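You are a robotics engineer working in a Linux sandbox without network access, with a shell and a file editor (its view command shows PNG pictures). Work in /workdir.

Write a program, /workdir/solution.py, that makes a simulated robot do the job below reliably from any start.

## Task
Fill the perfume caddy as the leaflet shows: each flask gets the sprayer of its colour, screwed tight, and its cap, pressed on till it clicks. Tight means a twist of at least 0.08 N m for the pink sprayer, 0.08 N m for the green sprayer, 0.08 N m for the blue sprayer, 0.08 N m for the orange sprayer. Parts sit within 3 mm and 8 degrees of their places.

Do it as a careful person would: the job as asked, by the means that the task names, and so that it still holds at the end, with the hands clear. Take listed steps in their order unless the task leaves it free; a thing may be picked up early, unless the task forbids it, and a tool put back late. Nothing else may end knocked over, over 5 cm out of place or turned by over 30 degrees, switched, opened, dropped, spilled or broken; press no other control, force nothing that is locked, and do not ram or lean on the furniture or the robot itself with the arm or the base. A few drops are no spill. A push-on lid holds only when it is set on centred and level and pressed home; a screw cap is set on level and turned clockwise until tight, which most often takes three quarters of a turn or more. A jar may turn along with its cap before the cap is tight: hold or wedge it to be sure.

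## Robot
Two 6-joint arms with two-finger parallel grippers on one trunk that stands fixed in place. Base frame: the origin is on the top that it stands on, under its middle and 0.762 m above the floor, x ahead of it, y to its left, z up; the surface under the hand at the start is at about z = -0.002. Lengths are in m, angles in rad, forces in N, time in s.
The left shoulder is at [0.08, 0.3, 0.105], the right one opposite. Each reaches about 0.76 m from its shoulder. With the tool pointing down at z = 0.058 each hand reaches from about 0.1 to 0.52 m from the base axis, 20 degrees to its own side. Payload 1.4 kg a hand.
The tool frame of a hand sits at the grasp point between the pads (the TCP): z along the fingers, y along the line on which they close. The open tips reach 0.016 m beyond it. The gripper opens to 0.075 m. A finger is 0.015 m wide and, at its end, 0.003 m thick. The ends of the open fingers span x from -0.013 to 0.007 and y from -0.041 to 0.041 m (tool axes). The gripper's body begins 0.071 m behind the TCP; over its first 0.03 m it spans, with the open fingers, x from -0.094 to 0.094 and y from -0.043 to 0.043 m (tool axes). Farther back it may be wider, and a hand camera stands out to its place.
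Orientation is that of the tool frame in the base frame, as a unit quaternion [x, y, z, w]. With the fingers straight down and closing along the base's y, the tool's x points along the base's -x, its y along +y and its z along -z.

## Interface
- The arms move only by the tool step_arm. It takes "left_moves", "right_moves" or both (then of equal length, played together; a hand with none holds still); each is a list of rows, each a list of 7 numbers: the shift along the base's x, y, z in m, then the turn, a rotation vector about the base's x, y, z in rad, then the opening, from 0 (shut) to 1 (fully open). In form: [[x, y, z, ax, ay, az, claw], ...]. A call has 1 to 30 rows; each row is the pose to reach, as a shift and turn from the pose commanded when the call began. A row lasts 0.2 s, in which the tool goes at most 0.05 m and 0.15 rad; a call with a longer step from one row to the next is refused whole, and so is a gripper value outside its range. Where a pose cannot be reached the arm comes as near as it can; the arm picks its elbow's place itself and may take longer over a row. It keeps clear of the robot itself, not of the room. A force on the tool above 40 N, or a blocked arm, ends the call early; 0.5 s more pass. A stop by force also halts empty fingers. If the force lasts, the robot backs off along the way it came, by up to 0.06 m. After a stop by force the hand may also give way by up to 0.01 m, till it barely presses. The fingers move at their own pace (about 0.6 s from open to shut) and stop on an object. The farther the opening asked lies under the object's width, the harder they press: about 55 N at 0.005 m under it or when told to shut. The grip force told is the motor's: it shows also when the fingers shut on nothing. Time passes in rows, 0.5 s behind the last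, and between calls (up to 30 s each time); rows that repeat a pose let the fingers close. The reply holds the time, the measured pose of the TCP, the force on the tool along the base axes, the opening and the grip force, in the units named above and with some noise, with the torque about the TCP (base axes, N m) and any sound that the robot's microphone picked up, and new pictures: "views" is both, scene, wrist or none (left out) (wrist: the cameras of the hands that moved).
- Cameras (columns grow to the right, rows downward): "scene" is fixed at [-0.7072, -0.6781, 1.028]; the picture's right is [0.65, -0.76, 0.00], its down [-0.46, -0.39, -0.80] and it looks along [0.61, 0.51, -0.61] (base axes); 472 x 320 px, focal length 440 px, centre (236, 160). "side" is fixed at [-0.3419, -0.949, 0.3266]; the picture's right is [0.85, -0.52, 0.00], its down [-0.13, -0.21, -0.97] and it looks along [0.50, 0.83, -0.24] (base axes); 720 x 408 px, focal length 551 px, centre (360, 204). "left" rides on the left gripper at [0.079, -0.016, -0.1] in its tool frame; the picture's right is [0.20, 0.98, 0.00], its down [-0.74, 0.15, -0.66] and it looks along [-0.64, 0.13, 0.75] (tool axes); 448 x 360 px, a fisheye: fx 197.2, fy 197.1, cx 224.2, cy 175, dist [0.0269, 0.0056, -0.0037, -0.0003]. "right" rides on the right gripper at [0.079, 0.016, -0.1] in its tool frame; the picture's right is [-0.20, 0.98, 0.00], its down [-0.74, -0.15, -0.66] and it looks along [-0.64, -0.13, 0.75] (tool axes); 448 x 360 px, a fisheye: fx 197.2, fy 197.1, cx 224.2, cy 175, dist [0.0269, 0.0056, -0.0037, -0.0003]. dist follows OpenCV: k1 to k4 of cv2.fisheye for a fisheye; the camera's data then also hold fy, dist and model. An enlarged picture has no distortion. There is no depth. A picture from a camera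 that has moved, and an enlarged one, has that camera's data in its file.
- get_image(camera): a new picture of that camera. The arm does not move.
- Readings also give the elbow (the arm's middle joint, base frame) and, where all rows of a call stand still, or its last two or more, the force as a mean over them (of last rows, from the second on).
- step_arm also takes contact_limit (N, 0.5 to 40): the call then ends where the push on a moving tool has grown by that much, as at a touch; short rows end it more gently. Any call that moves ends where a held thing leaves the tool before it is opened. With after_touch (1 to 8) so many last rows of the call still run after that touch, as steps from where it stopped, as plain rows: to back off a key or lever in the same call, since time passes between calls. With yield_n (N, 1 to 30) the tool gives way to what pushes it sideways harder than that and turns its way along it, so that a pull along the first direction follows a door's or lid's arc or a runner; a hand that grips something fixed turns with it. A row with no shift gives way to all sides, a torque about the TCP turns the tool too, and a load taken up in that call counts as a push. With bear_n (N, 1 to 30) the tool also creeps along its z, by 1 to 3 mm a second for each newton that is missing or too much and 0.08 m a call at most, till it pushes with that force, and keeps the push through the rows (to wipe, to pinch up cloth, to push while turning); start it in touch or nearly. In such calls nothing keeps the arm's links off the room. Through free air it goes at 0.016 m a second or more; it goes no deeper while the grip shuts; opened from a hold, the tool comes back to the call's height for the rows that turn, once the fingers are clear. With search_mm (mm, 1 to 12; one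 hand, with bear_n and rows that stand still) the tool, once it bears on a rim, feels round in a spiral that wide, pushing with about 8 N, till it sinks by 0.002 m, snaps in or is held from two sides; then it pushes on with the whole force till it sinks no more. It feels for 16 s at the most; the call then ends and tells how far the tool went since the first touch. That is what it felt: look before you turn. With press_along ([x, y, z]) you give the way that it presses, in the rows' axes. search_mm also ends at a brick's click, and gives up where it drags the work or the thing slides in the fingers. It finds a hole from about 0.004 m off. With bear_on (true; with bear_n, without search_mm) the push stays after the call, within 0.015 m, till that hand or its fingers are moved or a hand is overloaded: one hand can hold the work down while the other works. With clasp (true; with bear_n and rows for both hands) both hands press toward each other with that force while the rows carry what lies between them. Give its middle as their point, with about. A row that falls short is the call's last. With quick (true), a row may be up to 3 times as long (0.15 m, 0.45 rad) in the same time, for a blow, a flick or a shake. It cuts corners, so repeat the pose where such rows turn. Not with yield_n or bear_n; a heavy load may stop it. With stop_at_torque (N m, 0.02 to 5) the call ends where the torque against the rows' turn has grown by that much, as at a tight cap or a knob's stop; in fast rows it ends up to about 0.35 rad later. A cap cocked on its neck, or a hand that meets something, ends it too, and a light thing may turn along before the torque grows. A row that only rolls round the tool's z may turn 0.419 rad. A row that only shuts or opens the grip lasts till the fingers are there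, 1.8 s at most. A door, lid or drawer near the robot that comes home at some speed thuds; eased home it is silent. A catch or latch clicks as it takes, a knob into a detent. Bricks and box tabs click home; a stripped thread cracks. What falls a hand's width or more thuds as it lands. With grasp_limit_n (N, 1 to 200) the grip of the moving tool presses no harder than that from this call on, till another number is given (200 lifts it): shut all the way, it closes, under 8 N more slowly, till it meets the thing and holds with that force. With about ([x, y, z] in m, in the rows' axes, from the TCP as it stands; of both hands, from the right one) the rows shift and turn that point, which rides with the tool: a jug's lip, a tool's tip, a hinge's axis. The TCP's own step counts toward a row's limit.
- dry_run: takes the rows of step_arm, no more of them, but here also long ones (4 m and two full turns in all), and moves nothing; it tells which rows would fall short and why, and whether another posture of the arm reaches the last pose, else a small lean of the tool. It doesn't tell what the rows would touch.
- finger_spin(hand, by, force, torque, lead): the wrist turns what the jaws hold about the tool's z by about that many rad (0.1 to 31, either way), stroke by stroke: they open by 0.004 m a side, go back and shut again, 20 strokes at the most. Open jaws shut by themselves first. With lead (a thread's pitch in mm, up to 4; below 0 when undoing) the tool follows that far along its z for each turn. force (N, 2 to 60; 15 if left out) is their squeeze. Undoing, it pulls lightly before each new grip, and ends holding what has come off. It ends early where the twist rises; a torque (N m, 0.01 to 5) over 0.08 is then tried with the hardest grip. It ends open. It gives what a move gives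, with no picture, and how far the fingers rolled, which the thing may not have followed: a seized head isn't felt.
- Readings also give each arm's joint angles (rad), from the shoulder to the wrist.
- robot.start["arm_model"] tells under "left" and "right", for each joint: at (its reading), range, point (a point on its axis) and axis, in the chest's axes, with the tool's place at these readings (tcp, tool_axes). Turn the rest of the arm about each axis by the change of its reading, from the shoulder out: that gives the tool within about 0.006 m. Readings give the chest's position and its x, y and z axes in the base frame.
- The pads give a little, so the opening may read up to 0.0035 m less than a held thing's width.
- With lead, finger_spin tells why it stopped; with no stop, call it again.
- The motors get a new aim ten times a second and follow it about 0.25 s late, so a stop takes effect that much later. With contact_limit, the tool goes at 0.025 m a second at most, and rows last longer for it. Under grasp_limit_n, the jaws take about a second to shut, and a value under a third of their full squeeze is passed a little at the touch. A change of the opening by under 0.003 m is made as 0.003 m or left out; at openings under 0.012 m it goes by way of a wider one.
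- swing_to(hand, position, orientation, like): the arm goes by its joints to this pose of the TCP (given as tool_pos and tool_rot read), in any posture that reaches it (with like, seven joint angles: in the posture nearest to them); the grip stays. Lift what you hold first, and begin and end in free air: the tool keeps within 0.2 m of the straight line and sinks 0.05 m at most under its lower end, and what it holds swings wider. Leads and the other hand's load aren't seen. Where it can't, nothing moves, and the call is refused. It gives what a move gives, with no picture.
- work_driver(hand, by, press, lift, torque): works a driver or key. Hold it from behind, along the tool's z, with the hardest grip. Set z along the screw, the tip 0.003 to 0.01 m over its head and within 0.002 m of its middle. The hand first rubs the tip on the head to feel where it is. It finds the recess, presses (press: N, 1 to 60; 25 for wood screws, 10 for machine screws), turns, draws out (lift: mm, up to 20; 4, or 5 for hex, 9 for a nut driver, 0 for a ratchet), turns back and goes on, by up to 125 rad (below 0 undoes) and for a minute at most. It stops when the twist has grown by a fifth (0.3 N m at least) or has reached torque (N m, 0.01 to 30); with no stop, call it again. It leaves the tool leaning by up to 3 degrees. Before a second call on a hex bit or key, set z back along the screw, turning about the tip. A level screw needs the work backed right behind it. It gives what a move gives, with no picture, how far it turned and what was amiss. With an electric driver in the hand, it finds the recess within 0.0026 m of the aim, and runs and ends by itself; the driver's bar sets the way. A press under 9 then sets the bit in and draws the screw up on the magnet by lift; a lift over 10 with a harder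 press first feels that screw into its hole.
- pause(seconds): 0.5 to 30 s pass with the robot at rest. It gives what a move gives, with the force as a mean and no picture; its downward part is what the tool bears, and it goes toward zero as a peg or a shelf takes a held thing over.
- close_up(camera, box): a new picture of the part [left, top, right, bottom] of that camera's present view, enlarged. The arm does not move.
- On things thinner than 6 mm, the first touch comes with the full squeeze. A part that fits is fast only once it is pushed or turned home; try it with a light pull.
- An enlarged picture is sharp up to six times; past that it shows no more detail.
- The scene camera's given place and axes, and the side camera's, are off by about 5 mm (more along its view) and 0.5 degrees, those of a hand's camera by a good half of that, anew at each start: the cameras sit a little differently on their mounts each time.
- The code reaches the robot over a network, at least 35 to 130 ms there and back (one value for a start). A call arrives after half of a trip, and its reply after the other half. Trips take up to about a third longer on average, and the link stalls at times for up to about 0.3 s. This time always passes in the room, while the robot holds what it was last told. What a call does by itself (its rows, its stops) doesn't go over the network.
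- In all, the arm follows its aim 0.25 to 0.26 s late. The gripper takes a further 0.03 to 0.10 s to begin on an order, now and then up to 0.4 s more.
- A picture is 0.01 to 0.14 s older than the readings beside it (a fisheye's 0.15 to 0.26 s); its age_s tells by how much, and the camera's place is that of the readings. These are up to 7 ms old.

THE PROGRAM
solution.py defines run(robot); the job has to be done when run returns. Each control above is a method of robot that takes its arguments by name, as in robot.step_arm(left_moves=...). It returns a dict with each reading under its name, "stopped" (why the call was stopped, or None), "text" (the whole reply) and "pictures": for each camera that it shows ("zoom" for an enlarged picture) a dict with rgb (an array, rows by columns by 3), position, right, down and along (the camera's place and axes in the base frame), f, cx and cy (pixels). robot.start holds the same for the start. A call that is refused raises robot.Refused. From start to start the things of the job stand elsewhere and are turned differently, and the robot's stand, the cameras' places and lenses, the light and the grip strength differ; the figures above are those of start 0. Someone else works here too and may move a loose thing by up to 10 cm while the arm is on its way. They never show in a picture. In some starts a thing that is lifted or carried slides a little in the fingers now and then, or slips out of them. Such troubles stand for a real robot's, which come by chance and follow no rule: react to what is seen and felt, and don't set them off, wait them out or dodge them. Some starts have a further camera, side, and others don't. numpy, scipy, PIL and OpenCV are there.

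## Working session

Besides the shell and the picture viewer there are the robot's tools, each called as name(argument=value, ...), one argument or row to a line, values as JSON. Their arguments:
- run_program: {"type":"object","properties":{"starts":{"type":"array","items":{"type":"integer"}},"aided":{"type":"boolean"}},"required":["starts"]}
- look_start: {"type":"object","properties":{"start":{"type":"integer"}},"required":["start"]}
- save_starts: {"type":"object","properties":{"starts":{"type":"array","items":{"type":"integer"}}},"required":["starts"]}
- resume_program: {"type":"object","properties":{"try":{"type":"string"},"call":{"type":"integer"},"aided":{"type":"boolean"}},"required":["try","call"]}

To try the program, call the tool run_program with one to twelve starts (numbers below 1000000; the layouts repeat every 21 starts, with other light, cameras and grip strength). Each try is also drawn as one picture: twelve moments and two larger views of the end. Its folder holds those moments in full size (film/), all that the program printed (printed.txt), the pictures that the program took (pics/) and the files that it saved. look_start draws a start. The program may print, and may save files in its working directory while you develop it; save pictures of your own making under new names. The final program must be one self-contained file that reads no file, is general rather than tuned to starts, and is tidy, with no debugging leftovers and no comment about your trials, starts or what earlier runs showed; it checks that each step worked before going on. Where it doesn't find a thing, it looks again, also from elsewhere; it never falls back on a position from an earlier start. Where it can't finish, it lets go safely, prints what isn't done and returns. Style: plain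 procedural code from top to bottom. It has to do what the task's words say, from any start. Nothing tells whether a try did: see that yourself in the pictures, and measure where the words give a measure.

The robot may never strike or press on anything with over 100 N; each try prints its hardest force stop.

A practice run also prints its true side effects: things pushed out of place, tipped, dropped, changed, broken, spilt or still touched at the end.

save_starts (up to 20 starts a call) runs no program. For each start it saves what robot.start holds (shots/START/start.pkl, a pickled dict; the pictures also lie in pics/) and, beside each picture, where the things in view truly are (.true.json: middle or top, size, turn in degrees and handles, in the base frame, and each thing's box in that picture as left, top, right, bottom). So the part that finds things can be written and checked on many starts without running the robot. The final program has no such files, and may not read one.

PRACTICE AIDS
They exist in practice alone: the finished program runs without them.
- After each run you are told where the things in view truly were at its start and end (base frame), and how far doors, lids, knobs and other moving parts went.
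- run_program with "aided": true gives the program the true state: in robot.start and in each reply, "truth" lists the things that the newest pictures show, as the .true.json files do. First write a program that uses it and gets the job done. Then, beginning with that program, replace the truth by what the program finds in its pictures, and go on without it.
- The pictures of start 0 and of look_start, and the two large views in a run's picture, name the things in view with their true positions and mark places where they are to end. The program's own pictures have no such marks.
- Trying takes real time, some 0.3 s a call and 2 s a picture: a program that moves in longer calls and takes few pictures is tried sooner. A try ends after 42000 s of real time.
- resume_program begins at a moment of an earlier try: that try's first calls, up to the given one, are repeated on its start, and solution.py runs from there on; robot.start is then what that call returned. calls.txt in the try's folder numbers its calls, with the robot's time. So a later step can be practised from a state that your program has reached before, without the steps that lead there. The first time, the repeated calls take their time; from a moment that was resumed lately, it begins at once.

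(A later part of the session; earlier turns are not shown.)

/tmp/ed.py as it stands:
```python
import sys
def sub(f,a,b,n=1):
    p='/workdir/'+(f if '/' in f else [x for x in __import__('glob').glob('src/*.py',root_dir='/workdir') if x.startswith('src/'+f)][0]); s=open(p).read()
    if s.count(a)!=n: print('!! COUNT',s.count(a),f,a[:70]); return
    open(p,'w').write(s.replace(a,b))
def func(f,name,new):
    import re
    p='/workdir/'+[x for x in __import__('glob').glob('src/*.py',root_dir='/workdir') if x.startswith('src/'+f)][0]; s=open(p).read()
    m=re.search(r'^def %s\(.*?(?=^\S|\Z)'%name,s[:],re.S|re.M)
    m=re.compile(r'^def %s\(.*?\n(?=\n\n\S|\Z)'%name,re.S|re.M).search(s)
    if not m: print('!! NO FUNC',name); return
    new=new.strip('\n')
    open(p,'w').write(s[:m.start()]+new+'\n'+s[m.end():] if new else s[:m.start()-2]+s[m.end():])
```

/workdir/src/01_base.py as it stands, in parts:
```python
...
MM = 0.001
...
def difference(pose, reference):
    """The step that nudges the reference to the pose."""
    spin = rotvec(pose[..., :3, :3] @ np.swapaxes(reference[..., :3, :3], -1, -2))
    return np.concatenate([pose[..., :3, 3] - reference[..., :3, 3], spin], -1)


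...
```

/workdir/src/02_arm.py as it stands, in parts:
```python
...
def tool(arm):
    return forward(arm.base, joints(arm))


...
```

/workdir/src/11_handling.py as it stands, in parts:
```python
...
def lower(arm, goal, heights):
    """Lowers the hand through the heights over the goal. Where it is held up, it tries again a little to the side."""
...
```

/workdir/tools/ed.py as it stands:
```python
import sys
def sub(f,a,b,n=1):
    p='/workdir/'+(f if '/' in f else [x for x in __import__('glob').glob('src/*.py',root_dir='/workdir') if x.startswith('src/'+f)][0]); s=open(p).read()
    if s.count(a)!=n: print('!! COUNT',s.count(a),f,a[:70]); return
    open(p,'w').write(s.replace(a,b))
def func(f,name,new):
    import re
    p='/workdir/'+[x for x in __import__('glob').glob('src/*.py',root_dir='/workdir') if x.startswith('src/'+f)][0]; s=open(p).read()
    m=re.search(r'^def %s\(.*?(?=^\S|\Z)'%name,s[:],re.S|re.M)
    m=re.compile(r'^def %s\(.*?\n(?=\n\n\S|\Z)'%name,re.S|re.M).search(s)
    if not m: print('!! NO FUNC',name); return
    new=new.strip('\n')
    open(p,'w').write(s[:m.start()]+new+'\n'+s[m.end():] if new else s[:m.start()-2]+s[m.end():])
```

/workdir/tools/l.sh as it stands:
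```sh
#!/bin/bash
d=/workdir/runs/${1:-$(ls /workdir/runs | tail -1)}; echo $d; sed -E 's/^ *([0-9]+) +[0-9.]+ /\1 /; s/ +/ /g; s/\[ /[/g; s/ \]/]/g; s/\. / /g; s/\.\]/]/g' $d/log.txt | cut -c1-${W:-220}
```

```bash
cd /workdir && cat src/10_looking.py src/12_job.py
```

```text
# ---------------------------------------------------------------- moving and looking

# Tool poses high over the table for the first survey: x, y, z (m), look and lean (degrees).
SURVEY = dict(
    right=[(0.27, -0.30, 0.15, 0, 0), (0.22, -0.41, 0.15, -5, 0), (0.28, -0.46, 0.17, -60, -10),
           (0.36, -0.42, 0.15, -115, 20), (0.39, -0.44, 0.16, -10, -8), (0.37, -0.42, 0.15, 75, 10),
           (0.22, -0.43, 0.15, 65, 20), (0.30, -0.29, 0.15, 95, 25), (0.30, -0.13, 0.14, 135, 5),
           (0.26, -0.03, 0.17, 60, -10), (0.265, -0.04, 0.14, -35, 18), (0.24, -0.16, 0.17, 0, -8),
           (0.29, -0.20, 0.14, -80, -15), (0.28, -0.27, 0.13, 30, 8)],
    left=[(0.27, 0.30, 0.15, 0, 0), (0.21, 0.28, 0.15, 40, 0), (0.33, 0.28, 0.15, 100, 20),
          (0.34, 0.32, 0.17, -15, -8), (0.32, 0.30, 0.15, -95, 25), (0.22, 0.24, 0.15, -70, 0),
          (0.30, 0.12, 0.14, -135, 5), (0.27, -0.04, 0.16, -90, -15), (0.26, -0.07, 0.17, -45, -22),
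          (0.26, 0.04, 0.135, 30, 18), (0.28, 0.14, 0.14, 65, -15), (0.24, 0.16, 0.15, -5, 0)])
RIG_FOUND, ALIKE, STILL_THERE = 0.4, 0.33, 0.22
BOARD_CREEP, SLIDING = np.array([MM, MM, 0, 0, 0, 0.1 * DEG]), np.array([0.01, 0.01, 1e-5, 1e-5, 1e-5, 0.03])


class Setback(Exception):
    """A step that didn't work out, and may be tried anew."""


def survey_joints(arm, nearer=0.0):
    rows = np.array(SURVEY[arm.name])
    return inverse(arm.base, tool_pose(rows[:, :3] - nearer * X, rows[:, 3] * DEG, rows[:, 4] * DEG))


def straight(arm, pose, pace=0.4, **options):
    return follow(arm, inverse(arm.base, line(aim(arm), pose)), pace, **options)


def set_opening(arm, opening, **options):
    send(arm, [arm.command], opening, **options)


def travel(arm, path):
    """Follows a path through free air."""
    stopped = follow(arm, path, 0.7 if arm.held else 1.0)
    if stopped:
        raise Setback(f"the {arm.name} arm stopped on its way: {stopped}")


def go(world, arm, goal):
    """Moves to these joint angles by a clear way."""
    path = plan_path(world, arm, goal)
    if path is None:
        raise Setback(f"no clear way for the {arm.name} arm")
    for q in path:
        travel(arm, q)


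def park(world, arm):
    if span(joints(arm) - parking_joints(arm)) > 0.03:
        go(world, arm, parking_joints(arm))


def scenery(world, *parts):
    """Everything but the given parts that may hide something from a camera."""
    return others_than(world, *parts) + [body for arm in world.arms for body in hand_bodies(tool(arm), arm.width)]


def survey(world, nearer):
    """Looks over the table with both hands, calibrates the arms and finds the things."""
    stops = []
    for arm in world.arms:
        set_calibration(arm, CALIBRATION_MEAN)
        travel(arm, inverse(arm.base, line(aim(arm), tool_pose([0.25, 0.3 * arm.side, 0.15]))))
    for arm in world.arms[::-1]:
        for q in survey_joints(arm, nearer):
            travel(arm, q)
            stops.append(make_stop(arm, overview(arm)))
        travel(arm, parking_joints(arm))
    matches, wide = match_stops(stops), [stop.views[0] for stop in stops]
    align_stops(stops, matches)
    world.origin = world.board.pose = world.caddy.pose = world.shunned.pose = find_rig(wide)
    fit = align_to_rig(stops, world.rig, (8 * MM, 5 * MM, 3 * MM), matches)
    if fit.support < RIG_FOUND:
        raise Setback("the caddy and its board are nowhere to be seen")
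    adopt(fit)
    world.chest, world.in_doubt = find_chest(wide, world.rig), False
    for arm in world.arms:
        learn_light(arm, wide, world.origin)
        arm.doubt[BASE, BASE] += np.diag(BOARD_CREEP ** 2)
    space, views = paint_space(wide, world), [view for stop in stops for view in stop.views]
    for part in world.parts:
        part.guesses = [fit.pose for fit in sightings(world, part, views, space) if fit.likeness > ALIKE - 0.08]
        part.pose = part.guesses.pop(0) if part.guesses else None
    note_clutter(world, space)


def resting_view(arm):
    """The wide picture, once the arm has come to rest."""
    send(arm, [arm.command])
    return wide_view(arm)


def overview(arm):
    return [resting_view(arm), zoom_view(arm, [100, 8, 230, 160]), zoom_view(arm, [218, 8, 348, 160])]


def take_bearings(world, arm, views):
    """Trims the arm's calibration on the rig for this posture, and notes parts that have gone."""
    stop = make_stop(arm, views)
    align_to_rig([stop], world.rig, (4 * MM, 2.5 * MM), others=scenery(world, *world.rig))
    arm.slack = stop.slack
    carry_along(arm)
    eye = stop.pose[:3, 3]
    for part in world.parts:
        if part.pose is not None and norm(part.pose[:3, 3] - eye) < 0.35:
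            points = to_world(part.pose, (part.core.corners + part.core.middle) / 2)
            if in_picture(views[0], points).all() and not hidden(points, eye, scenery(world, part), 2 * MM).any():
                bare = look_up(painted(views[0], "ground"), project(views[0], points)).mean() > 0.8
                part.missed = part.missed + 1 if bare else 0
    return views


def look(world, arm, points):
    """An enlarged picture of the points."""
    return take_bearings(world, arm, [view for view in (resting_view(arm), view_of(arm, points)) if view])[-1]


def viewpoint(world, arm, points, blocking, unlike=(), steep=0.65, nearest=0.16):
    """Joint angles from which the arm's camera sees the points, along none of the `unlike` lines."""
    middle, here, balls, others = points.mean(0), joints(arm), riding_balls(arm), others_than(world, arm.held)

    def aimed(facing, lean, skew, apart, up, aside):
        target = arm.mount[:3, 3] + unit(np.stack([up, aside, 1 + 0 * up], -1)) * apart[..., None]
        return frame(middle, turn(Z, facing) @ turn(X, skew) @ turn(Y, lean) @ DOWN) @ frame(-target)

    def worth(*values):
        poses = aimed(*values)
        q, eyes = inverse(arm.base, poses), (poses @ arm.mount)[:, :3, 3]
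        lowest = to_world(poses, [(0, 0, 0.016), (-0.095, 0, -0.048)])[..., 2].min(1) - world.board.pose[2, 3]
        total = (HOPELESS - 20 * values[3] - 3 * span(q - here) - 6 * np.abs(unit(eyes - middle)[:, 2] - steep)
                 - 10 * ramp(lowest, 0.052, 0.02))
        for sight in unlike:
            total -= 12 * np.maximum(np.abs(unit(eyes - middle) @ unit(sight)) - 0.5, 0)
        good = joint_room(arm, q) > 0.08
        total[good] += np.minimum(clearance(world, arm, q[good], balls, others, arm.other) / MM - 17, 0) - HOPELESS
        total[good] -= 14 * np.mean([hidden(eyes[good], point, blocking, 2 * MM) for point in points], 0)
        return total

    values, _ = search(worth, (-3.1, 3.1), (-1.1, 0.7), (-0.6, 0.6), (nearest, 0.34), (-0.45, -0.05), (-0.3, 0.3))
    q = inverse(arm.base, aimed(*values))
    if clearance(world, arm, q[None], balls, others, arm.other)[0] < 8 * MM:
        raise Setback(f"no place for the {arm.name} arm to look from")
    return q


def move_rig(world, board_pose, caddy_pose):
    """Notes that the board and the caddy have moved to these poses, and with them what they bear."""
    for part in world.parts:
        if part.pose is None or any(part is arm.held for arm in world.arms):
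            continue
        ground = (ground_under(world, part.pose[:3, 3]) - world.board.pose[2, 3]) / MM
        if ground > BOARD_TOP + 1:
            part.pose = caddy_pose @ invert(world.caddy.pose) @ part.pose
        elif ground > TABLE_TOP + 1:
            part.pose = board_pose @ invert(world.board.pose) @ part.pose
    world.board.pose, world.caddy.pose = board_pose, caddy_pose


def slide_to_fit(world, body, poses, views):
    """Where a body of the rig best fits the views, slid from near the poses. The first of them is favoured."""
    fits = []
    for pose in poses:
        for reaches in ((5 * MM, 3 * MM), (*FAR_REACHES, 3 * MM)):
            fit = placed(body, shifted(pose, (world.origin - pose)[2, 3] * Z))
            fit.support = refine(fit, views, SLIDING, reaches, others_than(world, *world.rig)) - 0.02 * bool(fits)
            fits.append(fit)
    return max(fits, key=lambda fit: fit.support).pose


def check_rig(world, tolerance=2.5 * MM):
    """When in doubt, looks whether the caddy or the board has moved."""
    if not world.in_doubt:
        return
    arm, views, world.in_doubt = nearest_arm(world, world.caddy.pose[:3, 3]), [], False
    park(world, arm.other)
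    set_calibration(arm, arm.belief)
    corners = to_world(world.caddy.pose, world.caddy.solids[0].corners)
    for _ in range(3):
        sights = [view.pose[:3, 3] - corners.mean(0) for view in views[::3]]
        go(world, arm, viewpoint(world, arm, corners, [], sights, 0.8, 0.25))
        views += overview(arm)

    def apart(one, other):
        return norm(to_world(other @ invert(one), corners) - corners).mean()

    caddy = slide_to_fit(world, world.caddy, [world.caddy.pose, *find_bar(views[::3], corners.mean(0), 0.13)], views)
    carried = caddy @ invert(world.caddy.pose) @ world.board.pose
    around = shifted(world.board.pose, box(*[(-0.025, 0, 0.025)] * 2, (0,)))
    board = slide_to_fit(world, world.board, [carried, *around], views)
    if apart(board, caddy) < 3 * MM:
        board = caddy = slide_to_fit(world, make_body("rig", world.board.solids + world.caddy.solids), [caddy], views)
    if max(apart(world.board.pose, board), apart(world.caddy.pose, caddy)) > tolerance:
        move_rig(world, board, caddy)


def confirm(world, body, views, spread):
    """Trims the pose of a body that was seen before, if it is still there."""
    if 0 < refine(body, views, np.multiply(spread, MM), (3 * MM, 2 * MM), scenery(world, body)) < STILL_THERE:
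        body.seated = False
        raise Setback(f"the {body.name} is no longer where it was")


def spine(part):
    """A few points along the part's axis."""
    return to_world(part.pose, np.outer(np.linspace(part.corners[:, 2].min(), part.corners[:, 2].max(), 7)[1:-1], Z))


def surroundings(part, margin):
    return (to_world(part.pose, part.corners)[::3, None] + box(*[(-margin, margin)] * 3)).reshape(-1, 3)


def nearest_arm(world, point):
    return min(world.arms, key=lambda arm: norm(arm.base[:3, 3] - point))


def find_mouth(cap, views, others):
    """Turns a cap end over end if the views speak for its bore being at the other end."""
    poses, evidence = [cap.pose, cap.pose @ frame(0.4 * MM * Z, turn(Y, np.pi))], []
    for pose in poses:
        bore = make_body("bore", cap.solids[1:], pose)
        facing = [view for view in views if unit(pose[:3, 3] - view.pose[:3, 3]) @ pose[:3, 2] > 0.4]
        support = refine(bore, facing, np.repeat([0.4 * MM, 0.03], 3), (2 * MM,), others)
        evidence.append(support - 0.3 if support else 0)
    cap.pose = poses[np.argmax(evidence)]


def inspect(world, part):
    """Looks from two sides or more at where the part is thought to be, and tells whether it is there."""
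    arm, others, expected, part.views = nearest_arm(world, part.pose[:3, 3]), others_than(world, part), part.pose, []
    park(world, arm.other)

    def look_from_elsewhere(unlike):
        go(world, arm, viewpoint(world, arm, spine(part), others, unlike))
        part.views.append(look(world, arm, surroundings(part, 14 * MM)))

    look_from_elsewhere([])
    for _ in range(3):
        look_from_elsewhere([view.pose[:3, 3] - part.pose[:3, 3] for view in part.views])
        _, poses = likely_poses(world, part, part.views, to_world(part.pose, part.core.middle))
        fit = fit_part(part, [part.pose] + [expected] * (part.pose is not expected) + poses, part.views, others)
        moved, part.pose, part.likeness, part.missed = norm(spine(fit) - spine(part)).max(), fit.pose, fit.likeness, 0
        if fit.likeness < ALIKE - 0.1 or fit.likeness > ALIKE + 0.1 and moved < 8 * MM:
            break
    if part.kind == "cap" and part.likeness > ALIKE:
        if abs(part.pose[2, 2]) < 0.7:
            look_from_elsewhere([Z, np.cross(Z, part.pose[:3, 2])])
            refine(part, part.views, np.repeat([2 * MM, 0.1], 3), others=others)
        find_mouth(part, part.views, others)
    return part.likeness > ALIKE


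def try_guesses(world, part, guesses):
    """Inspects the guessed poses in turn till the part is found."""
    for part.pose in guesses:
        try:
            if inspect(world, part):
                return True
        except Setback as setback:
            print(setback)
    part.pose, part.seated = None, False
    return False


def guesses_from(world, part, stops):
    space = paint_space([views[0] for views in stops], world)
    return [fit.pose for fit in sightings(world, part, sum(stops, []), space) if fit.likeness > ALIKE - 0.08]


def locate(world, part):
    """Finds the part: where it was thought to be, else around there, else anywhere on the table or in its seat."""
    stops, guesses, part.guesses = [], part.guesses, []
    if part.pose is not None:
        around = part.pose[:3, 3] * (1, 1, 0) + box(*[(-0.06, 0, 0.06)] * 2, (world.board.pose[2, 3] - 0.015,))
        if try_guesses(world, part, [part.pose] + guesses):
            return
        arm = nearest_arm(world, around[4])
        for _ in range(4):
            sights = [views[0].pose[:3, 3] - around[4] for views in stops]
            go(world, arm, viewpoint(world, arm, around, others_than(world), sights, 0.8, 0.27))
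            stops.append(take_bearings(world, arm, [resting_view(arm), view_of(arm, 2 * around - around[4])]))
        if try_guesses(world, part, guesses_from(world, part, stops)[:2]):
            return
    for arm in world.arms:
        park(world, arm.other)
        places = survey_joints(arm)
        for q in places[clearance(world, arm, places, riding_balls(arm), others_than(world), arm.other) > 0.012]:
            go(world, arm, q)
            stops.append(take_bearings(world, arm, overview(arm)))
    if not try_guesses(world, part, guesses_from(world, part, stops) + [seat(world, part)] * part.delivered):
        raise Setback(f"the {part.name} is nowhere to be seen")


# ---------------------------------------------------------------- the job

MOST_TRIES, MOST_SECONDS = 7, 6000


def finished(part):
    return part.seated and (part.fast or part.kind not in ("sprayer", "cap"))


def next_part(world):
    """The first part in the leaflet's order that isn't done and can be worked on."""
    for part in world.parts:
        base = bearer(world, part)
        if not finished(part) and part.tries < MOST_TRIES and (base is world.caddy or finished(base)):
            return part
    return None


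def recover(world):
    """Gets both hands empty and out of tight places."""
    for arm in world.arms:
        if arm.opening < MM and not (arm.held and holds_on(arm)):
            let_go(arm)
        withdraw(arm)
    for arm in world.arms:
        if arm.held:
            put_down(world, arm)


def work_on(world, part):
    part.tries += 1
    recover(world)
    check_rig(world)
    bring(world, part)
    if part.kind == "sprayer" and not part.fast:
        screw(world, part)
    if part.kind == "cap" and not part.fast:
        press(world, part)


def look_over(world):
    """Looks whether the topmost parts are still in their places, and under those that aren't."""
    for part in world.parts[::-1]:
        if part.seated and not any(other.seated and bearer(world, other) is part for other in world.parts):
            part.seated = inspect(world, part) and in_place(world, part)


def attempt(world, step, *arguments):
    """Runs a step and tells whether it went without a setback."""
    try:
        step(world, *arguments)
    except (Setback, ValueError, world.arms[0].robot.Refused) as setback:
        print(f"Setback: {setback}.")
        world.in_doubt = True
        return False
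    return True


def make_world(robot):
    left, right = arms = [make_arm(robot, name) for name in ("left", "right")]
    left.other, right.other = right, left
    board, caddy = rig = [make_body("board", board_solids()), make_body("caddy", caddy_solids())]
    parts = [make_part(kind, colour) for kind in ("flask", "sprayer", "cap") for colour in COLOURS]
    return Record(arms=arms, rig=rig, board=board, caddy=caddy, shunned=make_body("shunned", shunned_solids()),
                  parts=parts + [make_part("funnel"), make_part("dropper")], in_doubt=False, room_made=False)


def stand_back(world, arm):
    """Lowers what the hand still holds onto whatever is under it, lets go and moves clear."""
    if arm.held:
        arm.way_out = tool(arm)
        straight(arm, rested(world, arm.held, arm.held.pose) @ invert(arm.grip), 0.15, contact_limit=8)
        let_go(arm)
    park(world, arm)


def fill_caddy(world):
    for _ in range(3):
        while next_part(world) and max(arm.time for arm in world.arms) < MOST_SECONDS:
            attempt(world, work_on, next_part(world))
        if attempt(world, recover) and attempt(world, look_over) and not next_part(world):
            break
    for arm in world.arms:
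        attempt(world, stand_back, arm)


def run(robot):
    world = make_world(robot)
    if any(attempt(world, survey, nearer) for nearer in (0, 0.015, 0.03)):
        fill_caddy(world)
    undone = [part.name for part in world.parts if not finished(part)]
    print("Not done: " + ", ".join(undone) if undone else "The caddy is filled.")
```

```bash
cd /workdir && cat src/11_handling.py
```

```text
# ---------------------------------------------------------------- handling the parts

SQUEEZE, SCREWING_SQUEEZE, HARDEST_SQUEEZE, HARDEST_PRESS, HARDEST_PULL = 25, 32, 200, 34, 22
THREAD_PITCH, SCREWED_DOWN, TIGHT_TWIST = 2.4 * MM, 6 * MM, 0.16


def home_in(arm, goal, tolerance=0.8 * MM):
    """Takes out what the joints' friction has left of the way to the goal."""
    for _ in range(3):
        miss = difference(goal, tool(arm))
        if norm(miss[:3] * (1, 1, 0.5)) > tolerance:
            send(arm, [nudged(arm.command, 0.7 * np.clip(miss, -3 * MM, 3 * MM))])
    arm.lag = np.clip(inverse(arm.given_base, arm.command) - as_read(arm, inverse(arm.base, goal)), -DEG, DEG)


def centred(grip, height):
    """A pose in the hand as pads that close at this height of its axis leave it: midway between them."""
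    axis, point = grip[:3, 2], to_world(grip, height * Z)
    swing = turn(unit(np.cross(Y, axis)), np.arcsin(axis[1]))
    return frame(point * (1, 0, 1), swing @ grip[:3, :3]) @ frame(-height * Z)


def holds_on(arm):
    return max(arm.hold_width - 4.5 * MM, 0.8 * MM) < arm.width < arm.hold_width + 2.5 * MM


def work_loose(world, arm, goal):
    """Twists a stuck sprayer to and fro under a light outward push, till it follows a light pull upward."""
    part, start, outward = arm.held, arm.held.pose, stuck_beside_hole(world, arm.held)
    twisted = inverse(arm.base, start @ frame(rotation=turn(Z, np.array([0.15, -0.15]))) @ invert(start) @ goal)
    world.in_doubt, part.failed_picks = True, []
    for stroke, force in enumerate(np.linspace(2, 4, 70)):
        if follow(arm, pressing(arm, twisted[stroke % 2], force * outward, start[:3, 3]), 0.7) or not holds_on(arm):
            break
        if (part.pose - start)[:3, 3] @ outward > EASED_OUT:
            eased = tool(arm)
            straight(arm, shifted(eased, 15 * MM * Z), 0.15)
            if tool(arm)[2, 3] > eased[2, 3] + 10 * MM:
                arm.way_out = shifted(eased, (arm.way_out - eased)[2, 3] * Z)
                return
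    straight(arm, tool(arm))
    let_go(arm)
    part.pose = start
    raise Setback(f"the {part.name} is stuck")


def take(world, pick):
    """Grips a part and lifts it. Returns the arm that holds it."""
    part, arm, grip = pick.part, pick.arm, invert(pick.tool) @ pick.part.pose
    part.failed_picks.append(pick)
    park(world, arm.other)
    set_opening(arm, pick.hold.opening)
    go(world, arm, inverse(arm.base, shifted(pick.tool, pick.way)))
    confirm(world, part, [look(world, arm, surroundings(part, 5 * MM))], (1, 1, 0.3, 3, 3, 8))
    goal = part.pose @ invert(grip)
    arm.way_out, arm.hold_width = shifted(goal, pick.way), pick.hold.width
    if straight(arm, shifted(goal, pick.way * 0.3), 0.3) or straight(arm, shifted(goal, 1.5 * MM * Z), 0.2):
        raise Setback(f"the hand met something on its way to the {part.name}")
    if norm(difference(tool(arm), goal)[:3]) > 6.5 * MM:
        raise Setback(f"the hand didn't get to the {part.name}")
    home_in(arm, shifted(goal, 0.7 * MM * Z))
    send(arm, [arm.command] * 3, 0, grasp_limit_n=SQUEEZE)
    if not holds_on(arm):
        raise Setback(f"the fingers didn't close on the {part.name} as planned")
    arm.held, arm.grip, part.seated, part.fast = part, centred(invert(tool(arm)) @ part.pose, pick.height), False, False
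    if pick.hold is FIRM_HOLD:
        work_loose(world, arm, goal)
    if withdraw(arm) or not holds_on(arm):
        raise Setback(f"the {part.name} didn't come up with the hand")
    part.failed_picks = []
    return arm


def withdraw(arm):
    """Leaves a tight place by the way that the hand came."""
    way_out, arm.way_out = arm.way_out, None
    return way_out is not None and straight(arm, way_out, 0.3)


def let_go(arm):
    set_opening(arm, max(arm.hold_width, arm.width) + 2 * FINGER_GAP)
    arm.held = None
    withdraw(arm)


def check_grip(world, arm, around, witness=False):
    """Measures how the held part sits in the hand. The other camera helps if told to, or if the part has slid."""
    part, expected = arm.held, arm.grip
    points = np.vstack([surroundings(part, 8 * MM), around])
    spread, reaches = np.repeat([1.5 * MM, 0.05], 3), (5 * MM, 3 * MM, 2 * MM)

    def sits_as_expected():
        part.pose = tool(arm) @ expected
        refine(part, part.views, spread, reaches, scenery(world, part))
        moved = norm(spine(part) - spine(placed(part, tool(arm) @ expected))).max()
        return moved < 2.5 * MM and likeness(part, part.views, scenery(world, part)) > ALIKE + 0.05

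    part.views = [look(world, arm, points)]
    if witness or not sits_as_expected():
        watched = to_world(part.pose, np.outer(part.corners[:, 2].min() + np.array([-0.02, 0, 0.015, 0.03]), Z))
        sight = part.views[0].pose[:3, 3] - watched[1]
        if norm(watched[1] - arm.other.base[:3, 3]) < 0.7:
            blocking = scenery(world, part, bearer(world, part))
            go(world, arm.other, viewpoint(world, arm.other, watched, blocking, [sight], 0.35))
            part.views.append(look(world, arm.other, np.vstack([surroundings(part, 14 * MM), around])))
        if not sits_as_expected():
            slides = frame(box((-6, 0, 6), (0,), (-6, 0, 6, 12))[:, None] * MM, turn(Y, np.arange(-30, 31, 10) * DEG))
            poses = (tool(arm) @ frame(10 * MM * Z) @ slides @ frame(-10 * MM * Z) @ expected).reshape(-1, 4, 4)
            part.pose = fit_part(part, [part.pose, *poses], part.views, scenery(world, part)).pose
    arm.grip = invert(tool(arm)) @ part.pose


def put_down(world, arm):
    """Lays the held part where it is easier to take."""
    part = arm.held
    park(world, arm.other)
    stopover = choose_stopover(world, arm)
    goal = stopover.released @ invert(arm.grip)
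    go(world, arm, inverse(arm.base, shifted(goal, 0.04 * Z)))
    check_grip(world, arm, [stopover.resting[:3, 3]])
    arm.way_out = tool(arm)
    goal = rested(world, part, goal @ arm.grip) @ invert(arm.grip)
    straight(arm, shifted(goal, 0.01 * Z), 0.3)
    straight(arm, goal, 0.15)
    let_go(arm)
    part.pose = stopover.resting


def lower(arm, goal, heights):
    """Lowers the hand through the heights over the goal. Where it is held up, it tries again a little to the side."""
    drift, count = np.zeros(3), np.arange(10)
    for height in heights:
        for aside in turn(Z, 2.4 * count)[:, 0] * np.sqrt(count)[:, None] * 0.8 * MM:
            if aside.any():
                straight(arm, shifted(goal, (difference(tool(arm), goal)[2] + 3 * MM) * Z + aside - drift), 0.15)
            if straight(arm, shifted(goal, height * Z + aside - drift), 0.15):
                return False
            miss = difference(tool(arm), goal)[:3]
            if miss[2] < max(height + 3 * MM, 2 * MM):
                break
        else:
            return False
        drift = np.clip(drift + 0.3 * (miss - aside) * (1, 1, 0), -MM, MM)
    return True


def set_in(world, arm):
    """Brings the held part to its seat and lets go of it there, unless it sits badly in the hand."""
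    part, base, entry = arm.held, bearer(world, arm.held), ENTRY[arm.held.kind] * MM
    for tried in range(4):
        (worth,), (spin,) = seating(world, arm, part, arm.grip[None], arm.hold_width)
        if worth < DETOUR - 4:
            break
        park(world, arm.other)
        target = spun(part, seat(world, part), spin)
        go(world, arm, inverse(arm.base, shifted(target, (entry + 14 * MM) * Z) @ invert(arm.grip)))
        check_grip(world, arm, surroundings(placed(part, target), 6 * MM), part.kind == "sprayer" or tried > 0)
        if part.pose[2, 2] < np.cos(5 * DEG):
            continue
        confirm(world, base, part.views, (0.5, 0.5, 0.01, 0.01, 0.01, 2) if base is not world.caddy else [0.01] * 6)
        spin = heading(to_local(frame(rotation=seat(world, part)[:3, :3]), part.pose[:3, 0]))
        goal = spun(part, seat(world, part), spin) @ invert(arm.grip)
        arm.way_out = shifted(goal, (entry + 14 * MM) * Z)
        straight(arm, shifted(goal, (entry + 7 * MM) * Z), 0.15)
        home_in(arm, shifted(goal, (entry + 6 * MM) * Z))
        arm.clicked, part.delivered = False, True
        if lower(arm, goal, [*np.arange(entry - 6 * MM, 3 * MM, -9 * MM), -2 * MM]):
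            arm.way_out, part.fast = shifted(goal, 0.03 * Z), arm.clicked and part.kind == "cap"
            let_go(arm)
            return True
        if withdraw(arm) or not holds_on(arm):
            raise Setback(f"the {part.name} left the hand over its seat")
    return False


def in_place(world, part):
    miss = to_local(seat(world, part), part.pose[:3, 3])
    low, high = (-8 * MM, 5 * MM) if part.kind == "sprayer" else (-3 * MM, 2 * MM)
    return norm(miss[:2]) < 2.4 * MM and low < miss[2] < high and part.pose[2, 2] > np.cos(6 * DEG)


def make_room(world):
    """Draws the board a little away from the chest, by one of its stands."""
    hold, way, force, drawn = choose_handhold(world), -world.board.pose[:3, 1], 3.0, 0.0
    arm, world.room_made = hold.arm, True
    if hold.worth < -30:
        raise Setback("no way to hold the board")
    park(world, arm.other)
    set_opening(arm, 0.042)
    go(world, arm, inverse(arm.base, shifted(hold.tool, 0.03 * Z)))
    look(world, arm, hold.tool[:3, 3] + box(*[(-0.04, 0.04)] * 3))
    arm.way_out, arm.hold_width, world.in_doubt = tool(arm), 0.028, True
    stopped = straight(arm, hold.tool, 0.2) or send(arm, [arm.command] * 3, 0, grasp_limit_n=HARDEST_SQUEEZE)
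    if stopped or not holds_on(arm):
        raise Setback("the fingers didn't close on the stand")
    while drawn < BOARD_DRAW - 3 * MM and force < HARDEST_PULL:
        goal = shifted(hold.tool, (drawn + 3 * MM) * way)
        if follow(arm, pressing(arm, inverse(arm.base, goal), force * way, goal[:3, 3]), 0.1):
            break
        before, drawn = drawn, difference(tool(arm), hold.tool)[:3] @ way
        force += drawn < before + 1.5 * MM
    move_rig(world, *[shifted(body.pose, drawn * way) for body in world.rig])
    straight(arm, shifted(hold.tool, drawn * way), 0.2)
    arm.way_out = shifted(hold.tool, drawn * way + 0.03 * Z)
    let_go(arm)
    check_rig(world, 0)


def clear_the_way(world, part, pick):
    """Moves the board or a neighbour if it hems the part in. Tells whether it did."""
    far_back = to_local(world.board.pose, spine(part))[:, 1].max() > 0.09
    hemmed_in = pick.worth < TIGHT or len(part.failed_picks) > 1 and not in_a_hole(part)
    if far_back and hemmed_in and distance(world.chest, spine(part)).min() < 0.07 and not world.room_made:
        make_room(world)
        return True
    for other in grazed(world, pick) if pick.worth > HOPELESS else []:
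        locate(world, other)
        instead = choose_pick(world, other)
        if instead.worth > TIGHT and not grazed(world, instead):
            put_down(world, take(world, instead))
            return True
    return False


def bring(world, part):
    """Takes the part to its seat, by way of the board where it has to be gripped anew."""
    for _ in range(6):
        locate(world, part)
        part.seated = in_place(world, part)
        if part.seated:
            return
        for other in world.parts:
            if other.missed > 1 and other.pose is not None:
                locate(world, other)
        pick = choose_pick(world, part)
        if clear_the_way(world, part, pick):
            continue
        if pick.worth < BLOCKED:
            raise Setback(f"no way to take the {part.name}")
        arm = take(world, pick)
        check_rig(world)
        if not set_in(world, arm):
            put_down(world, arm)
    raise Setback(f"the {part.name} didn't get into its place")


def twist(arm):
    """The torque in N m with which the wrist turns clockwise: by its lag beyond friction, or as read if less."""
    lag = (inverse(arm.given_base, arm.command) - arm.q - 2 * JOINT_LAG)[5]
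    return min(lag * JOINT_STIFFNESS[5], arm.torque[2])


def turn_collar(arm, top, facings):
    """One clockwise stroke through the facings, bearing down a little. Tells whether it ended tight."""
    follow(arm, inverse(arm.base, tool_pose(top - 3 * MM * Z, facings[:-6])), 1.1, stop_at_torque=TIGHT_TWIST)
    for facing in np.maximum(heading(-tool(arm)[:3, 0]) - np.arange(1, 5) * 8 * DEG, facings[-1] - 0.04):
        follow(arm, inverse(arm.base, tool_pose(top - 2 * MM * Z, facing)))
        if twist(arm) > TIGHT_TWIST:
            return True
    return False


def screw(world, sprayer):
    """Turns the sprayer clockwise by its collar, stroke by stroke, till it is tight."""
    arm, others = nearest_arm(world, sprayer.pose[:3, 3]), others_than(world, sprayer, bearer(world, sprayer))
    arm.hold_width, facings = HOLDS["sprayer"][0].width, np.arange(170, -170, -5) * DEG
    top, lowest = sprayer.pose[:3, 3] + 12 * MM * Z, seat(world, sprayer)[2, 3] - SCREWED_DOWN + 12 * MM
    q = inverse(arm.base, tool_pose(top, facings))
    free = (clearance(world, arm, q, hand_balls(arm, 0.031), others) > 4 * MM) & (joint_room(arm, q) > 0.12)
    stretches = ndimage.label(free)[0]
    facings = facings[free & (stretches == np.bincount(stretches, free).argmax())]
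    if len(facings) < 12:
        raise Setback(f"no room to turn the {sprayer.name}")
    park(world, arm.other)
    set_opening(arm, arm.hold_width + 2 * FINGER_GAP)
    go(world, arm, inverse(arm.base, tool_pose(top + 0.035 * Z, facings[0])))
    confirm(world, sprayer, [look(world, arm, surroundings(sprayer, 5 * MM))], (1, 1, 0.3, 5, 5, 1))
    top, tight_strokes = np.r_[sprayer.pose[:2, 3], top[2]], 0
    for _ in range(int(24 / np.ptp(facings)) + 2):
        straight(arm, tool_pose(top, facings[0]), 0.3)
        arm.way_out = shifted(tool(arm), 0.035 * Z)
        send(arm, [arm.command] * 2, 0, grasp_limit_n=SCREWING_SQUEEZE)
        if not holds_on(arm):
            raise Setback(f"the fingers didn't close on the {sprayer.name}'s collar")
        tight_strokes = tight_strokes + 1 if turn_collar(arm, top, facings) else 0
        facing, last_twist = heading(-tool(arm)[:3, 0]), twist(arm)
        top[2] = max(top[2] - THREAD_PITCH * (facings[0] - facing) / (2 * np.pi), lowest)
        set_opening(arm, arm.hold_width + 2 * FINGER_GAP)
        arm.way_out = shifted(tool(arm), 0.035 * Z)
        if tight_strokes == 2:
            break
        follow(arm, inverse(arm.base, tool_pose(top, facings[facings > facing - 0.05][::-1])), 1.1)
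        arm.way_out = shifted(tool(arm), 0.035 * Z)
    withdraw(arm)
    sprayer.pose = frame(top - 12 * MM * Z)
    locate(world, sprayer)
    if tight_strokes < 2 or to_local(seat(world, sprayer), sprayer.pose[:3, 3])[2] > 1.2 * MM - SCREWED_DOWN:
        raise Setback(f"the {sprayer.name} isn't screwed down tight")
    sprayer.fast = True
    print(f"The {sprayer.name} is tight at {last_twist:.2f} N m.")


def press(world, cap):
    """Presses on the cap with shut fingertips, harder and harder, till it clicks."""
    arm, top = nearest_arm(world, cap.pose[:3, 3]), to_world(cap.pose, 14 * MM * Z)
    tools = tool_pose(top, np.arange(-180, 180, 10) * DEG) @ frame(np.array([-2, 0, -16]) * MM)
    worth = stroke_worth(world, arm, cap, tools, 0.02 * Z, 0) - 3 * span(inverse(arm.base, tools) - joints(arm))
    goal = tools[worth.argmax()]
    park(world, arm.other)
    set_opening(arm, 3 * MM)
    go(world, arm, inverse(arm.base, shifted(goal, 0.02 * Z)))
    confirm(world, cap, [look(world, arm, surroundings(cap, 0.02))], (0.5, 0.5, 0.2, 1, 1, 1))
    arm.way_out, arm.clicked = tool(arm), False
    straight(arm, shifted(goal, 5 * MM * Z), 0.2)
    home_in(arm, shifted(goal, 4 * MM * Z))
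    for force in np.linspace(6, HARDEST_PRESS, 8):
        if follow(arm, pressing(arm, inverse(arm.base, goal), -force * Z, top), 0.2) or arm.clicked:
            break
    follow(arm, inverse(arm.base, goal), 0.5)
    withdraw(arm)
    cap.fast = arm.clicked
    if not cap.fast:
        raise Setback(f"the {cap.name} didn't click")
```

```bash
cd /workdir && cat src/09_grips.py | sed -n 1,110p; grep -n "def likeness" -A32 src/07_finding.py; grep -n "def placed" -A6 src/*.py; cat dev/inject.py dev/stuck.py
```

```text
# ---------------------------------------------------------------- choosing grips

HOPELESS, BLOCKED, TIGHT, DETOUR = -100.0, -65.0, -52.0, -14.0
FINGER_GAP, BOARD_DRAW, EASED_OUT = 5 * MM, 0.03, 12 * MM
PITCHES = np.arange(-80, 81, 5) * DEG


def make_hold(lowest, best, highest, width, cost=0, swivel=0.0, lean=1.1):
    """A stretch of a part's axis to hold it by, and its width there (mm). The closing pads may swivel the part."""
    return Record(heights=(lowest * MM, highest * MM), best=best * MM, width=width * MM, cost=cost, swivel=swivel,
                  lean=lean, opening=(width + 18 * swivel) * MM + 2 * FINGER_GAP)


HOLDS = dict(flask=[make_hold(4, 10, 19, 28), make_hold(-28, -8, 4, 28, 4)],
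             sprayer=[make_hold(-3, 0, 5, 21.8), make_hold(15, 17, 20, 13, 4), make_hold(-51, -25, -17, 3.2, 4),
                      make_hold(-46, -25, -20, 3.2, 8, 0.7)],
             cap=[make_hold(-2, 3, 11, 25.1), make_hold(-10, -5, -2, 25.1, 4)],
             funnel=[make_hold(12, 13.5, 15.5, 6.1), make_hold(-12, -10.5, -9, 32, 3)],
             dropper=[make_hold(0, 2.5, 4, 17), make_hold(14, 18, 23, 13.2, 4), make_hold(-24, -14, -12, 7.2, 6),
                      make_hold(-22, -16, -14, 7.2, 10, 0.7)])
FIRM_HOLD = make_hold(-1, 0, 1, 21.8, lean=0.55)
# Height of a part's origin over the caddy when it is in place, and how far it goes in (mm).
SEATED = dict(flask=12, sprayer=50.5, cap=67.2, funnel=18, dropper=5.3)
ENTRY = dict(flask=22, sprayer=49.5, cap=14, funnel=7, dropper=21.2)
# Ways to rest on the board: the tilt of the part's axis, and how far off it the part may be let go (degrees).
RESTS = dict(flask=[(0, 8), (90, 20), (-90, 20)], sprayer=[(90, 25), (-90, 25)], cap=[(0, 20), (90, 25), (-90, 25)],
             funnel=[(0, 45)], dropper=[(90, 30), (-90, 30)])


def tipping(part, pitch):
    """For each way to rest: how far the held part has to be tipped for the hand to clear the board, and the cost."""
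    tilts, allowed = np.transpose(RESTS[part.kind]) * DEG
    lean = wrap(np.add.outer(pitch, tilts))
    tips = np.clip(lean, -42 * DEG, 24 * DEG) - lean
    return tips, 10 * (tips / allowed) ** 2


def bearer(world, part):
    """What the part goes into or onto."""
    kind = dict(sprayer="flask", cap="sprayer").get(part.kind)
    return next((each for each in world.parts if (each.kind, each.colour) == (kind, part.colour)), world.caddy)


def seat(world, part):
    """Where the leaflet wants the part."""
    x, y = (POCKETS[part.colour], 0) if part.colour else BOSS if part.kind == "funnel" else HOLE
    if getattr(bearer(world, part), "seated", False):
        x, y, _ = to_local(world.caddy.pose, bearer(world, part).pose[:3, 3]) / MM
    return world.caddy.pose @ frame(np.array([x, y, SEATED[part.kind]]) * MM)


def spun(part, poses, spin):
    """The poses turned about the part's axis, as far as its shape allows."""
    return poses @ frame(rotation=turn(Z, spin - wrap(spin, np.pi / 2) * (part.kind == "flask")))


def gripping(poses, height, depth, lean, skew):
    """Tool poses that close along y of the part's poses, with the fingertips `depth` past its axis."""
    across = poses[..., :3, 1]
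    ahead = unit(np.cross(across, Z))
    axes = np.stack([ahead, across, np.cross(ahead, across)], -1) @ turn(X, skew) @ turn(Y, lean) @ DOWN
    point = poses[..., :3, 3] + poses[..., :3, 2] * np.expand_dims(height, -1)
    return frame(point, axes) @ frame(np.multiply.outer(depth - 16 * MM, Z) - MM * X)


def pitch_in_hand(tools, poses):
    return np.arctan2(dot(tools[..., :3, 0], poses[..., :3, 2]), -dot(tools[..., :3, 2], poses[..., :3, 2]))


def stroke_worth(world, arm, part, tools, ways, opening):
    """How easily the open hand gets to the tool poses from the ends of the ways, shuts there and comes back."""
    q = inverse(arm.base, shifted(tools, 2 * MM * Z + ways * np.r_[np.linspace(0, 1, 9) ** 1.3, 0][:, None, None]))
    spare = joint_room(arm, q).min(0)
    rooms = np.zeros(q.shape[:2]) + np.where((spare > 0.06) & (tools[:, 2, 2] < -0.3), 20, -40 + 10 * spare)
    others = others_than(world, part) + [parking_room(arm.other)]
    for k, width in enumerate([opening] * 9 + [max(opening - 2 * FINGER_GAP, 0)]):
        hopeful = rooms.min(0) > -4
        rooms[k, hopeful] = clearance(world, arm, q[k, hopeful], hand_balls(arm, width), others) / MM
    room = rooms.min(0)
    return (np.interp(room, (-80, -4, -3.9, 0, 2, 7), (-200, -55, -30, -8, -3, 0)) + 0.15 * np.minimum(rooms[8] - 16, 0)
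            - 3 * ramp(spare, 0.3, 0.05) - 3 * np.arccos(np.clip(-tools[:, 2, 2], -1, 1)) ** 2)


def seating(world, arm, part, grips, width):
    """For each pose of the part in the hand: the worth of the best way to seat it, and its spin."""
    spins = np.arange(0, 360, 90 if part.kind == "flask" else 10 if len(grips) > 1 else 3) * DEG
    tools = spun(part, seat(world, part), spins) @ invert(grips)[:, None]
    way = (ENTRY[part.kind] + 12) * MM * Z
    worth = stroke_worth(world, arm, part, tools.reshape(-1, 4, 4), way, width + 2 * FINGER_GAP).reshape(len(grips), -1)
    return worth.max(1), spins[worth.argmax(1)]


def seating_by_pitch(world, arm, part, hold):
    worth, _ = seating(world, arm, part, invert(gripping(np.eye(4), hold.best, 6 * MM, PITCHES, 0)), hold.width)
    return ndimage.minimum_filter1d(worth, 3) / 4 + 3 * worth / 4 + HOPELESS * (hold.best < -12 * MM)


def in_a_hole(part):
    return part.kind == "sprayer" and part.pose[2, 2] > 0.9


def stuck_beside_hole(world, part):
    """For a sprayer whose tube is in a stand but off its hole, the direction from the hole to it; else zero."""
    ends = to_world(part.pose, np.outer((0, -45 * MM), Z))[:, None]
    collar, tip = (ends - to_world(world.board.pose, np.multiply(STANDS[:4], MM))) * (1, 1, 0)
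    return in_a_hole(part) * unit(collar[(norm(collar) > 3 * MM) & (norm(tip) < 17 * MM)].sum(0))


167:def likeness(part, views, others):
168-    """How well the views show every paint of the part where it is placed, from 0 to 1."""
169-    edges = gather_edges(views, part, 3 * MM, others)
170-    if edges is None:
171-        return 0.0
172-    _, merit = nearest_edges(edges, 0 * edges.grain, 0.6 * MM)
173-    paints = part.paints[edges.index]
174-    counts = np.bincount(paints)
175-    means = (np.bincount(paints, merit) + 1.5) / (counts + 10)
176-    top = max(to_world(part.pose, part.corners)[:, 2]) - part.pose[2, 3]
177-    votes = paint_votes(views, part.pose[:3, 3] + top * Z + box((-6, 0, 6), (-6, 0, 6), (25,)) * MM)
178-    taller = len(views) > 3 and not votes[PAINTS.index("ground")].all()
179-    return np.exp(np.average(np.log(means), weights=np.sqrt(counts))) * (1 - 0.25 * taller)
180-
181-
182-def fit_part(part, poses, views, others):
183-    """The part at the best of the poses after refinement, with its likeness."""
184-    spread, tries = np.repeat([4 * MM, 0.2], 3), [placed(part, pose) for pose in poses]
185-    for count, reaches, keep in ((5, (5 * MM,), 3), (9, (4 * MM, 2.5 * MM), 1)):
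186-        for each in tries:
187-            refine(each, views[:count], spread, reaches, others)
188-            each.likeness = likeness(each, views[:count], others)
189-        tries = sorted(tries, key=lambda each: -each.likeness)[:keep]
190-    return tries[0]
191-
192-
193-def others_than(world, *parts):
194-    return [body for body in (world.board, world.caddy, world.chest, world.shunned, *world.parts)
195-            if body.pose is not None and all(body is not part for part in parts)]
196-
197-
198-def sightings(world, part, views, space):
199-    """Fits of the part to the likeliest blobs that no other thing accounts for, the best first."""
src/04_shapes.py:55:def placed(body, pose):
src/04_shapes.py-56-    return Record(**{**vars(body), "pose": pose})
src/04_shapes.py-57-
src/04_shapes.py-58-
src/04_shapes.py-59-def edge_clouds(bodies):
src/04_shapes.py-60-    return [to_world(body.pose, np.vstack([piece.corners, piece.samples[:, 0]]))
src/04_shapes.py-61-            for body in bodies for piece in body.solids]


# ---- random setbacks (starts >= 700)
if H.start >= 700:
    H.most = 60; _rng = np.random.default_rng(H.start)
    def _inject(r, *a, **k):
        names = [f.name for f in traceback.extract_stack() if f.name != 'g']
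        if H.world and 'work_on' in names and 'recover' not in names and _rng.random() < .05:
            raise Setback('INJECTED ' + '>'.join(names[names.index('work_on') + 1:-1]))
    watch('straight', _inject); watch('turn_collar', _inject); watch('confirm', _inject); watch('go', lambda *a: _rng.random() < .3 and _inject(0))


# ---- experiment: go straight to the stuck sprayer
def fill_caddy(world):
    p = world.parts[6]; H.most = 3
    for q in world.parts[:6]:
        ghost = placed(q, seat(world, q)); ghost.kind = ghost.name = 'ghost'; ghost.seated = True; ghost.tries = 99
        world.shunned = make_body('shunned', world.shunned.solids + [solid(to_local(world.shunned.pose, to_world(ghost.pose, s.corners)) / MM, opaque=False, spacing=0) for s in q.solids[:2]], world.shunned.pose)
    robot = world.arms[0].robot
    global follow, set_in
    follow0 = follow
    def follow(arm, path, pace=1., **k):
        inside = sys._getframe(1).f_code.co_name in ('work_loose', 'twist_stroke')
        if inside: w0, t0 = arm.width, rig(p.pose[:3, 3])
        r = follow0(arm, path, pace, **k)
        if inside: H.n += 1
        if inside and (r or H.n % 4 == 0):
            robot.get_image(camera=arm.name); t = H.truth[p.name]; o = H.truth['orange sprayer']
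            say('STROKE w %.1f>%.1f' % (w0 * 1e3, arm.width * 1e3), t0, rig(p.pose[:3, 3]), 'F', arm.force.round(), 'M %.2f' % arm.torque[2], 'T', rig(np.array(t['centre']) - world.bias).round(), t['tilt'], t['yaw'], 'o', rig(np.array(o['centre']) - world.bias).round()[:2], r or '')
        return r
    def set_in(world, arm): raise Abort('FREE')
    for _ in range(3):
        attempt(world, work_on, p)
watch('work_loose', None, lambda w, arm, goal: say('LOOSE tool axes', (w.origin[:3, :3].T @ goal[:3, :3]).T.ravel() * 10, 'part in tool', (invert(goal) @ arm.held.pose)[:3, 3] * 1e3))
```

```bash
cd /workdir && python3 - <<'E'
exec(open('/workdir/tools/ed.py').read())
sub('11','''        if lower(arm, goal, [*np.arange(entry - 6 * MM, 3 * MM, -9 * MM), -2 * MM]):
''','''        lowered = lower(arm, goal, [*np.arange(entry - 6 * MM, 3 * MM, -9 * MM), -2 * MM])
        # A collar this far down may have caught the thread, and would lift its flask.
        if lowered or part.kind == "sprayer" and difference(tool(arm), goal)[2] < 6 * MM:
''')
E
grep -h "lower False" runs/0[2-4]*/log.txt | wc -l; grep -l "lower False" runs/0[2-4]*/log.txt; cat dev/harness.py | grep -n "lower" ; sed -n 1,112p src/01_base.py | head -40
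```

```text
5
runs/028_start19/log.txt
runs/031_start10/log.txt
98:watch('lower', lambda r, arm, goal, h: say('lower', r, d6(difference(tool(arm), goal))))
"""Fills the perfume caddy as its leaflet shows.

The arms first survey the table and calibrate themselves on their own pictures. Then the
flasks, the sprayers, the caps, the funnel and the dropper are set in, in the leaflet's
order. Poses are 4x4 matrices in the base frame; lengths are in m and angles in rad.
"""
from types import SimpleNamespace as Record

import cv2
import numpy as np
from scipy import ndimage
from scipy.linalg import block_diag
from scipy.spatial import ConvexHull, cKDTree
from scipy.spatial.transform import Rotation

MM = 0.001
DEG = np.pi / 180
X, Y, Z = np.eye(3)
RANDOM = np.random.default_rng(0)


# ---------------------------------------------------------------- geometry

def rot(vector):
    """Rotation matrices of rotation vectors."""
    vector = np.asarray(vector, float)
    return Rotation.from_rotvec(vector.reshape(-1, 3)).as_matrix().reshape(vector.shape + (3,))


def turn(axis, angle):
    return rot(np.multiply.outer(angle, axis))


def rotvec(matrix):
    return Rotation.from_matrix(matrix).as_rotvec()


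def frame(position=(0, 0, 0), rotation=np.eye(3)):
    position = np.asarray(position, float)
    pose = np.zeros(np.broadcast_shapes(position.shape[:-1], rotation.shape[:-2]) + (4, 4))
```

```bash
cd /workdir && for r in 028_start19 031_start10; do tools/l.sh $r | grep -B1 -A4 "lower False" | cut -c1-170; echo ----; done | head -60; for d in runs/03[4-9]_* runs/04*; do grep -h " lower " $d/log.txt 2>/dev/null; done | head -5
```

```text
330 !! swing_to None 
330 lower False [0.6 -0.4 5.2][0.8 0.1 0.1]
331 straight r [63.7 -8.7 66.1] miss [-1.6 -1.6 -5.4][-0.7 0.8 0.1] F [-0.4 -1.7 -3.6] w 28.0
335 look right trim [-0.2 0.8 2.4][0.4 -0.4 0] 0.63/554
335 path left 2 0.5s
340 look left trim [0.3 -1.5 1.5][-0.3 -0.3 0] 0.67/603
--
348 straight r [63.4 -8.8 28] miss [0 0.4 5.9][0 0.5 -0.1] F [0.7 1.4 2] w 28.0
348 lower False [-0 0.2 3.9][0 0.5 -0.1]
349 straight r [63.2 -8.7 66] miss [-1.3 -0.6 -4.4][-0.6 0.9 0.3] F [0.3 -0.9 -4] w 28.0
349 path left 2 1.1s
355 look right trim [0.1 0.4 1.8][0.3 -0.3 -0] 0.64/538
355 path left 3 1.3s
----
826 straight r [70.8 -3 53] miss [1.7 1.2 5][0.6 0.5 -0] F [-0.3 -0.1 4.6] w 21.1
828 lower False [0.4 2.1 2.8][1.6 0.1 -0.1]
829 straight r [70.9 -2.7 118.5] miss [-1.1 0.4 -0][0.4 0.3 0.1] F [-0.1 -0.4 -3.2] w 21.1
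829 path left 2 1.1s
835 look right trim [0.4 -0.4 0.5][0.1 -0.1 -0.1] 0.72/448
835 path left 2 1.7s
--
850 straight r [70 -2.8 52.1] miss [1.5 0.2 5.6][0.8 -0.2 -0.3] F [-0.4 -1.5 5.6] w 21.1
852 lower False [1 3.1 3.3][1.9 -0.4 0.2]
853 straight r [70.7 -2.8 117.6] miss [-0.5 1.5 1.2][0.8 0 0.2] F [1.7 -0.4 -1.9] w 21.1
853 path left 2 1.0s
859 look right trim [0.6 -0.7 0.4][0.1 -0.1 -0] 0.72/436
859 path left 2 1.4s
--
874 straight r [70.5 -3 51.8] miss [1.3 0.5 5.4][0.9 0 -0.4] F [-0.8 1 4.2] w 21.1
876 lower False [1.1 3.1 3][1.7 -0.4 -0.3]
877 straight r [71.1 -2.5 117.3] miss [0.4 1 1][0.6 0.3 0.2] F [0.8 0.5 -2.4] w 21.1
877 path left 2 2.5s
879 path right 2 0.1s
884 look right trim [-0.4 -0.3 0.4][0.1 -0.1 -0] 0.72/437
----
 213    0.0    lower True [1.  0.8 0.2][ 0.1 -0.2 -0. ]
 202    0.0    lower True [ 0.5 -0.7  0.6][ 0.  -0.1  0.1]
 198    0.0    lower True [ 0.4  1.  -0.1][ 0.1 -0.1 -0. ]
 399    0.0    lower True [0.5 0.3 0. ][ 0.1 -0.5  0.1]
 457    0.0    lower True [ 0.1  0.5 -0.1][-0.1 -0.1 -0.6]
```

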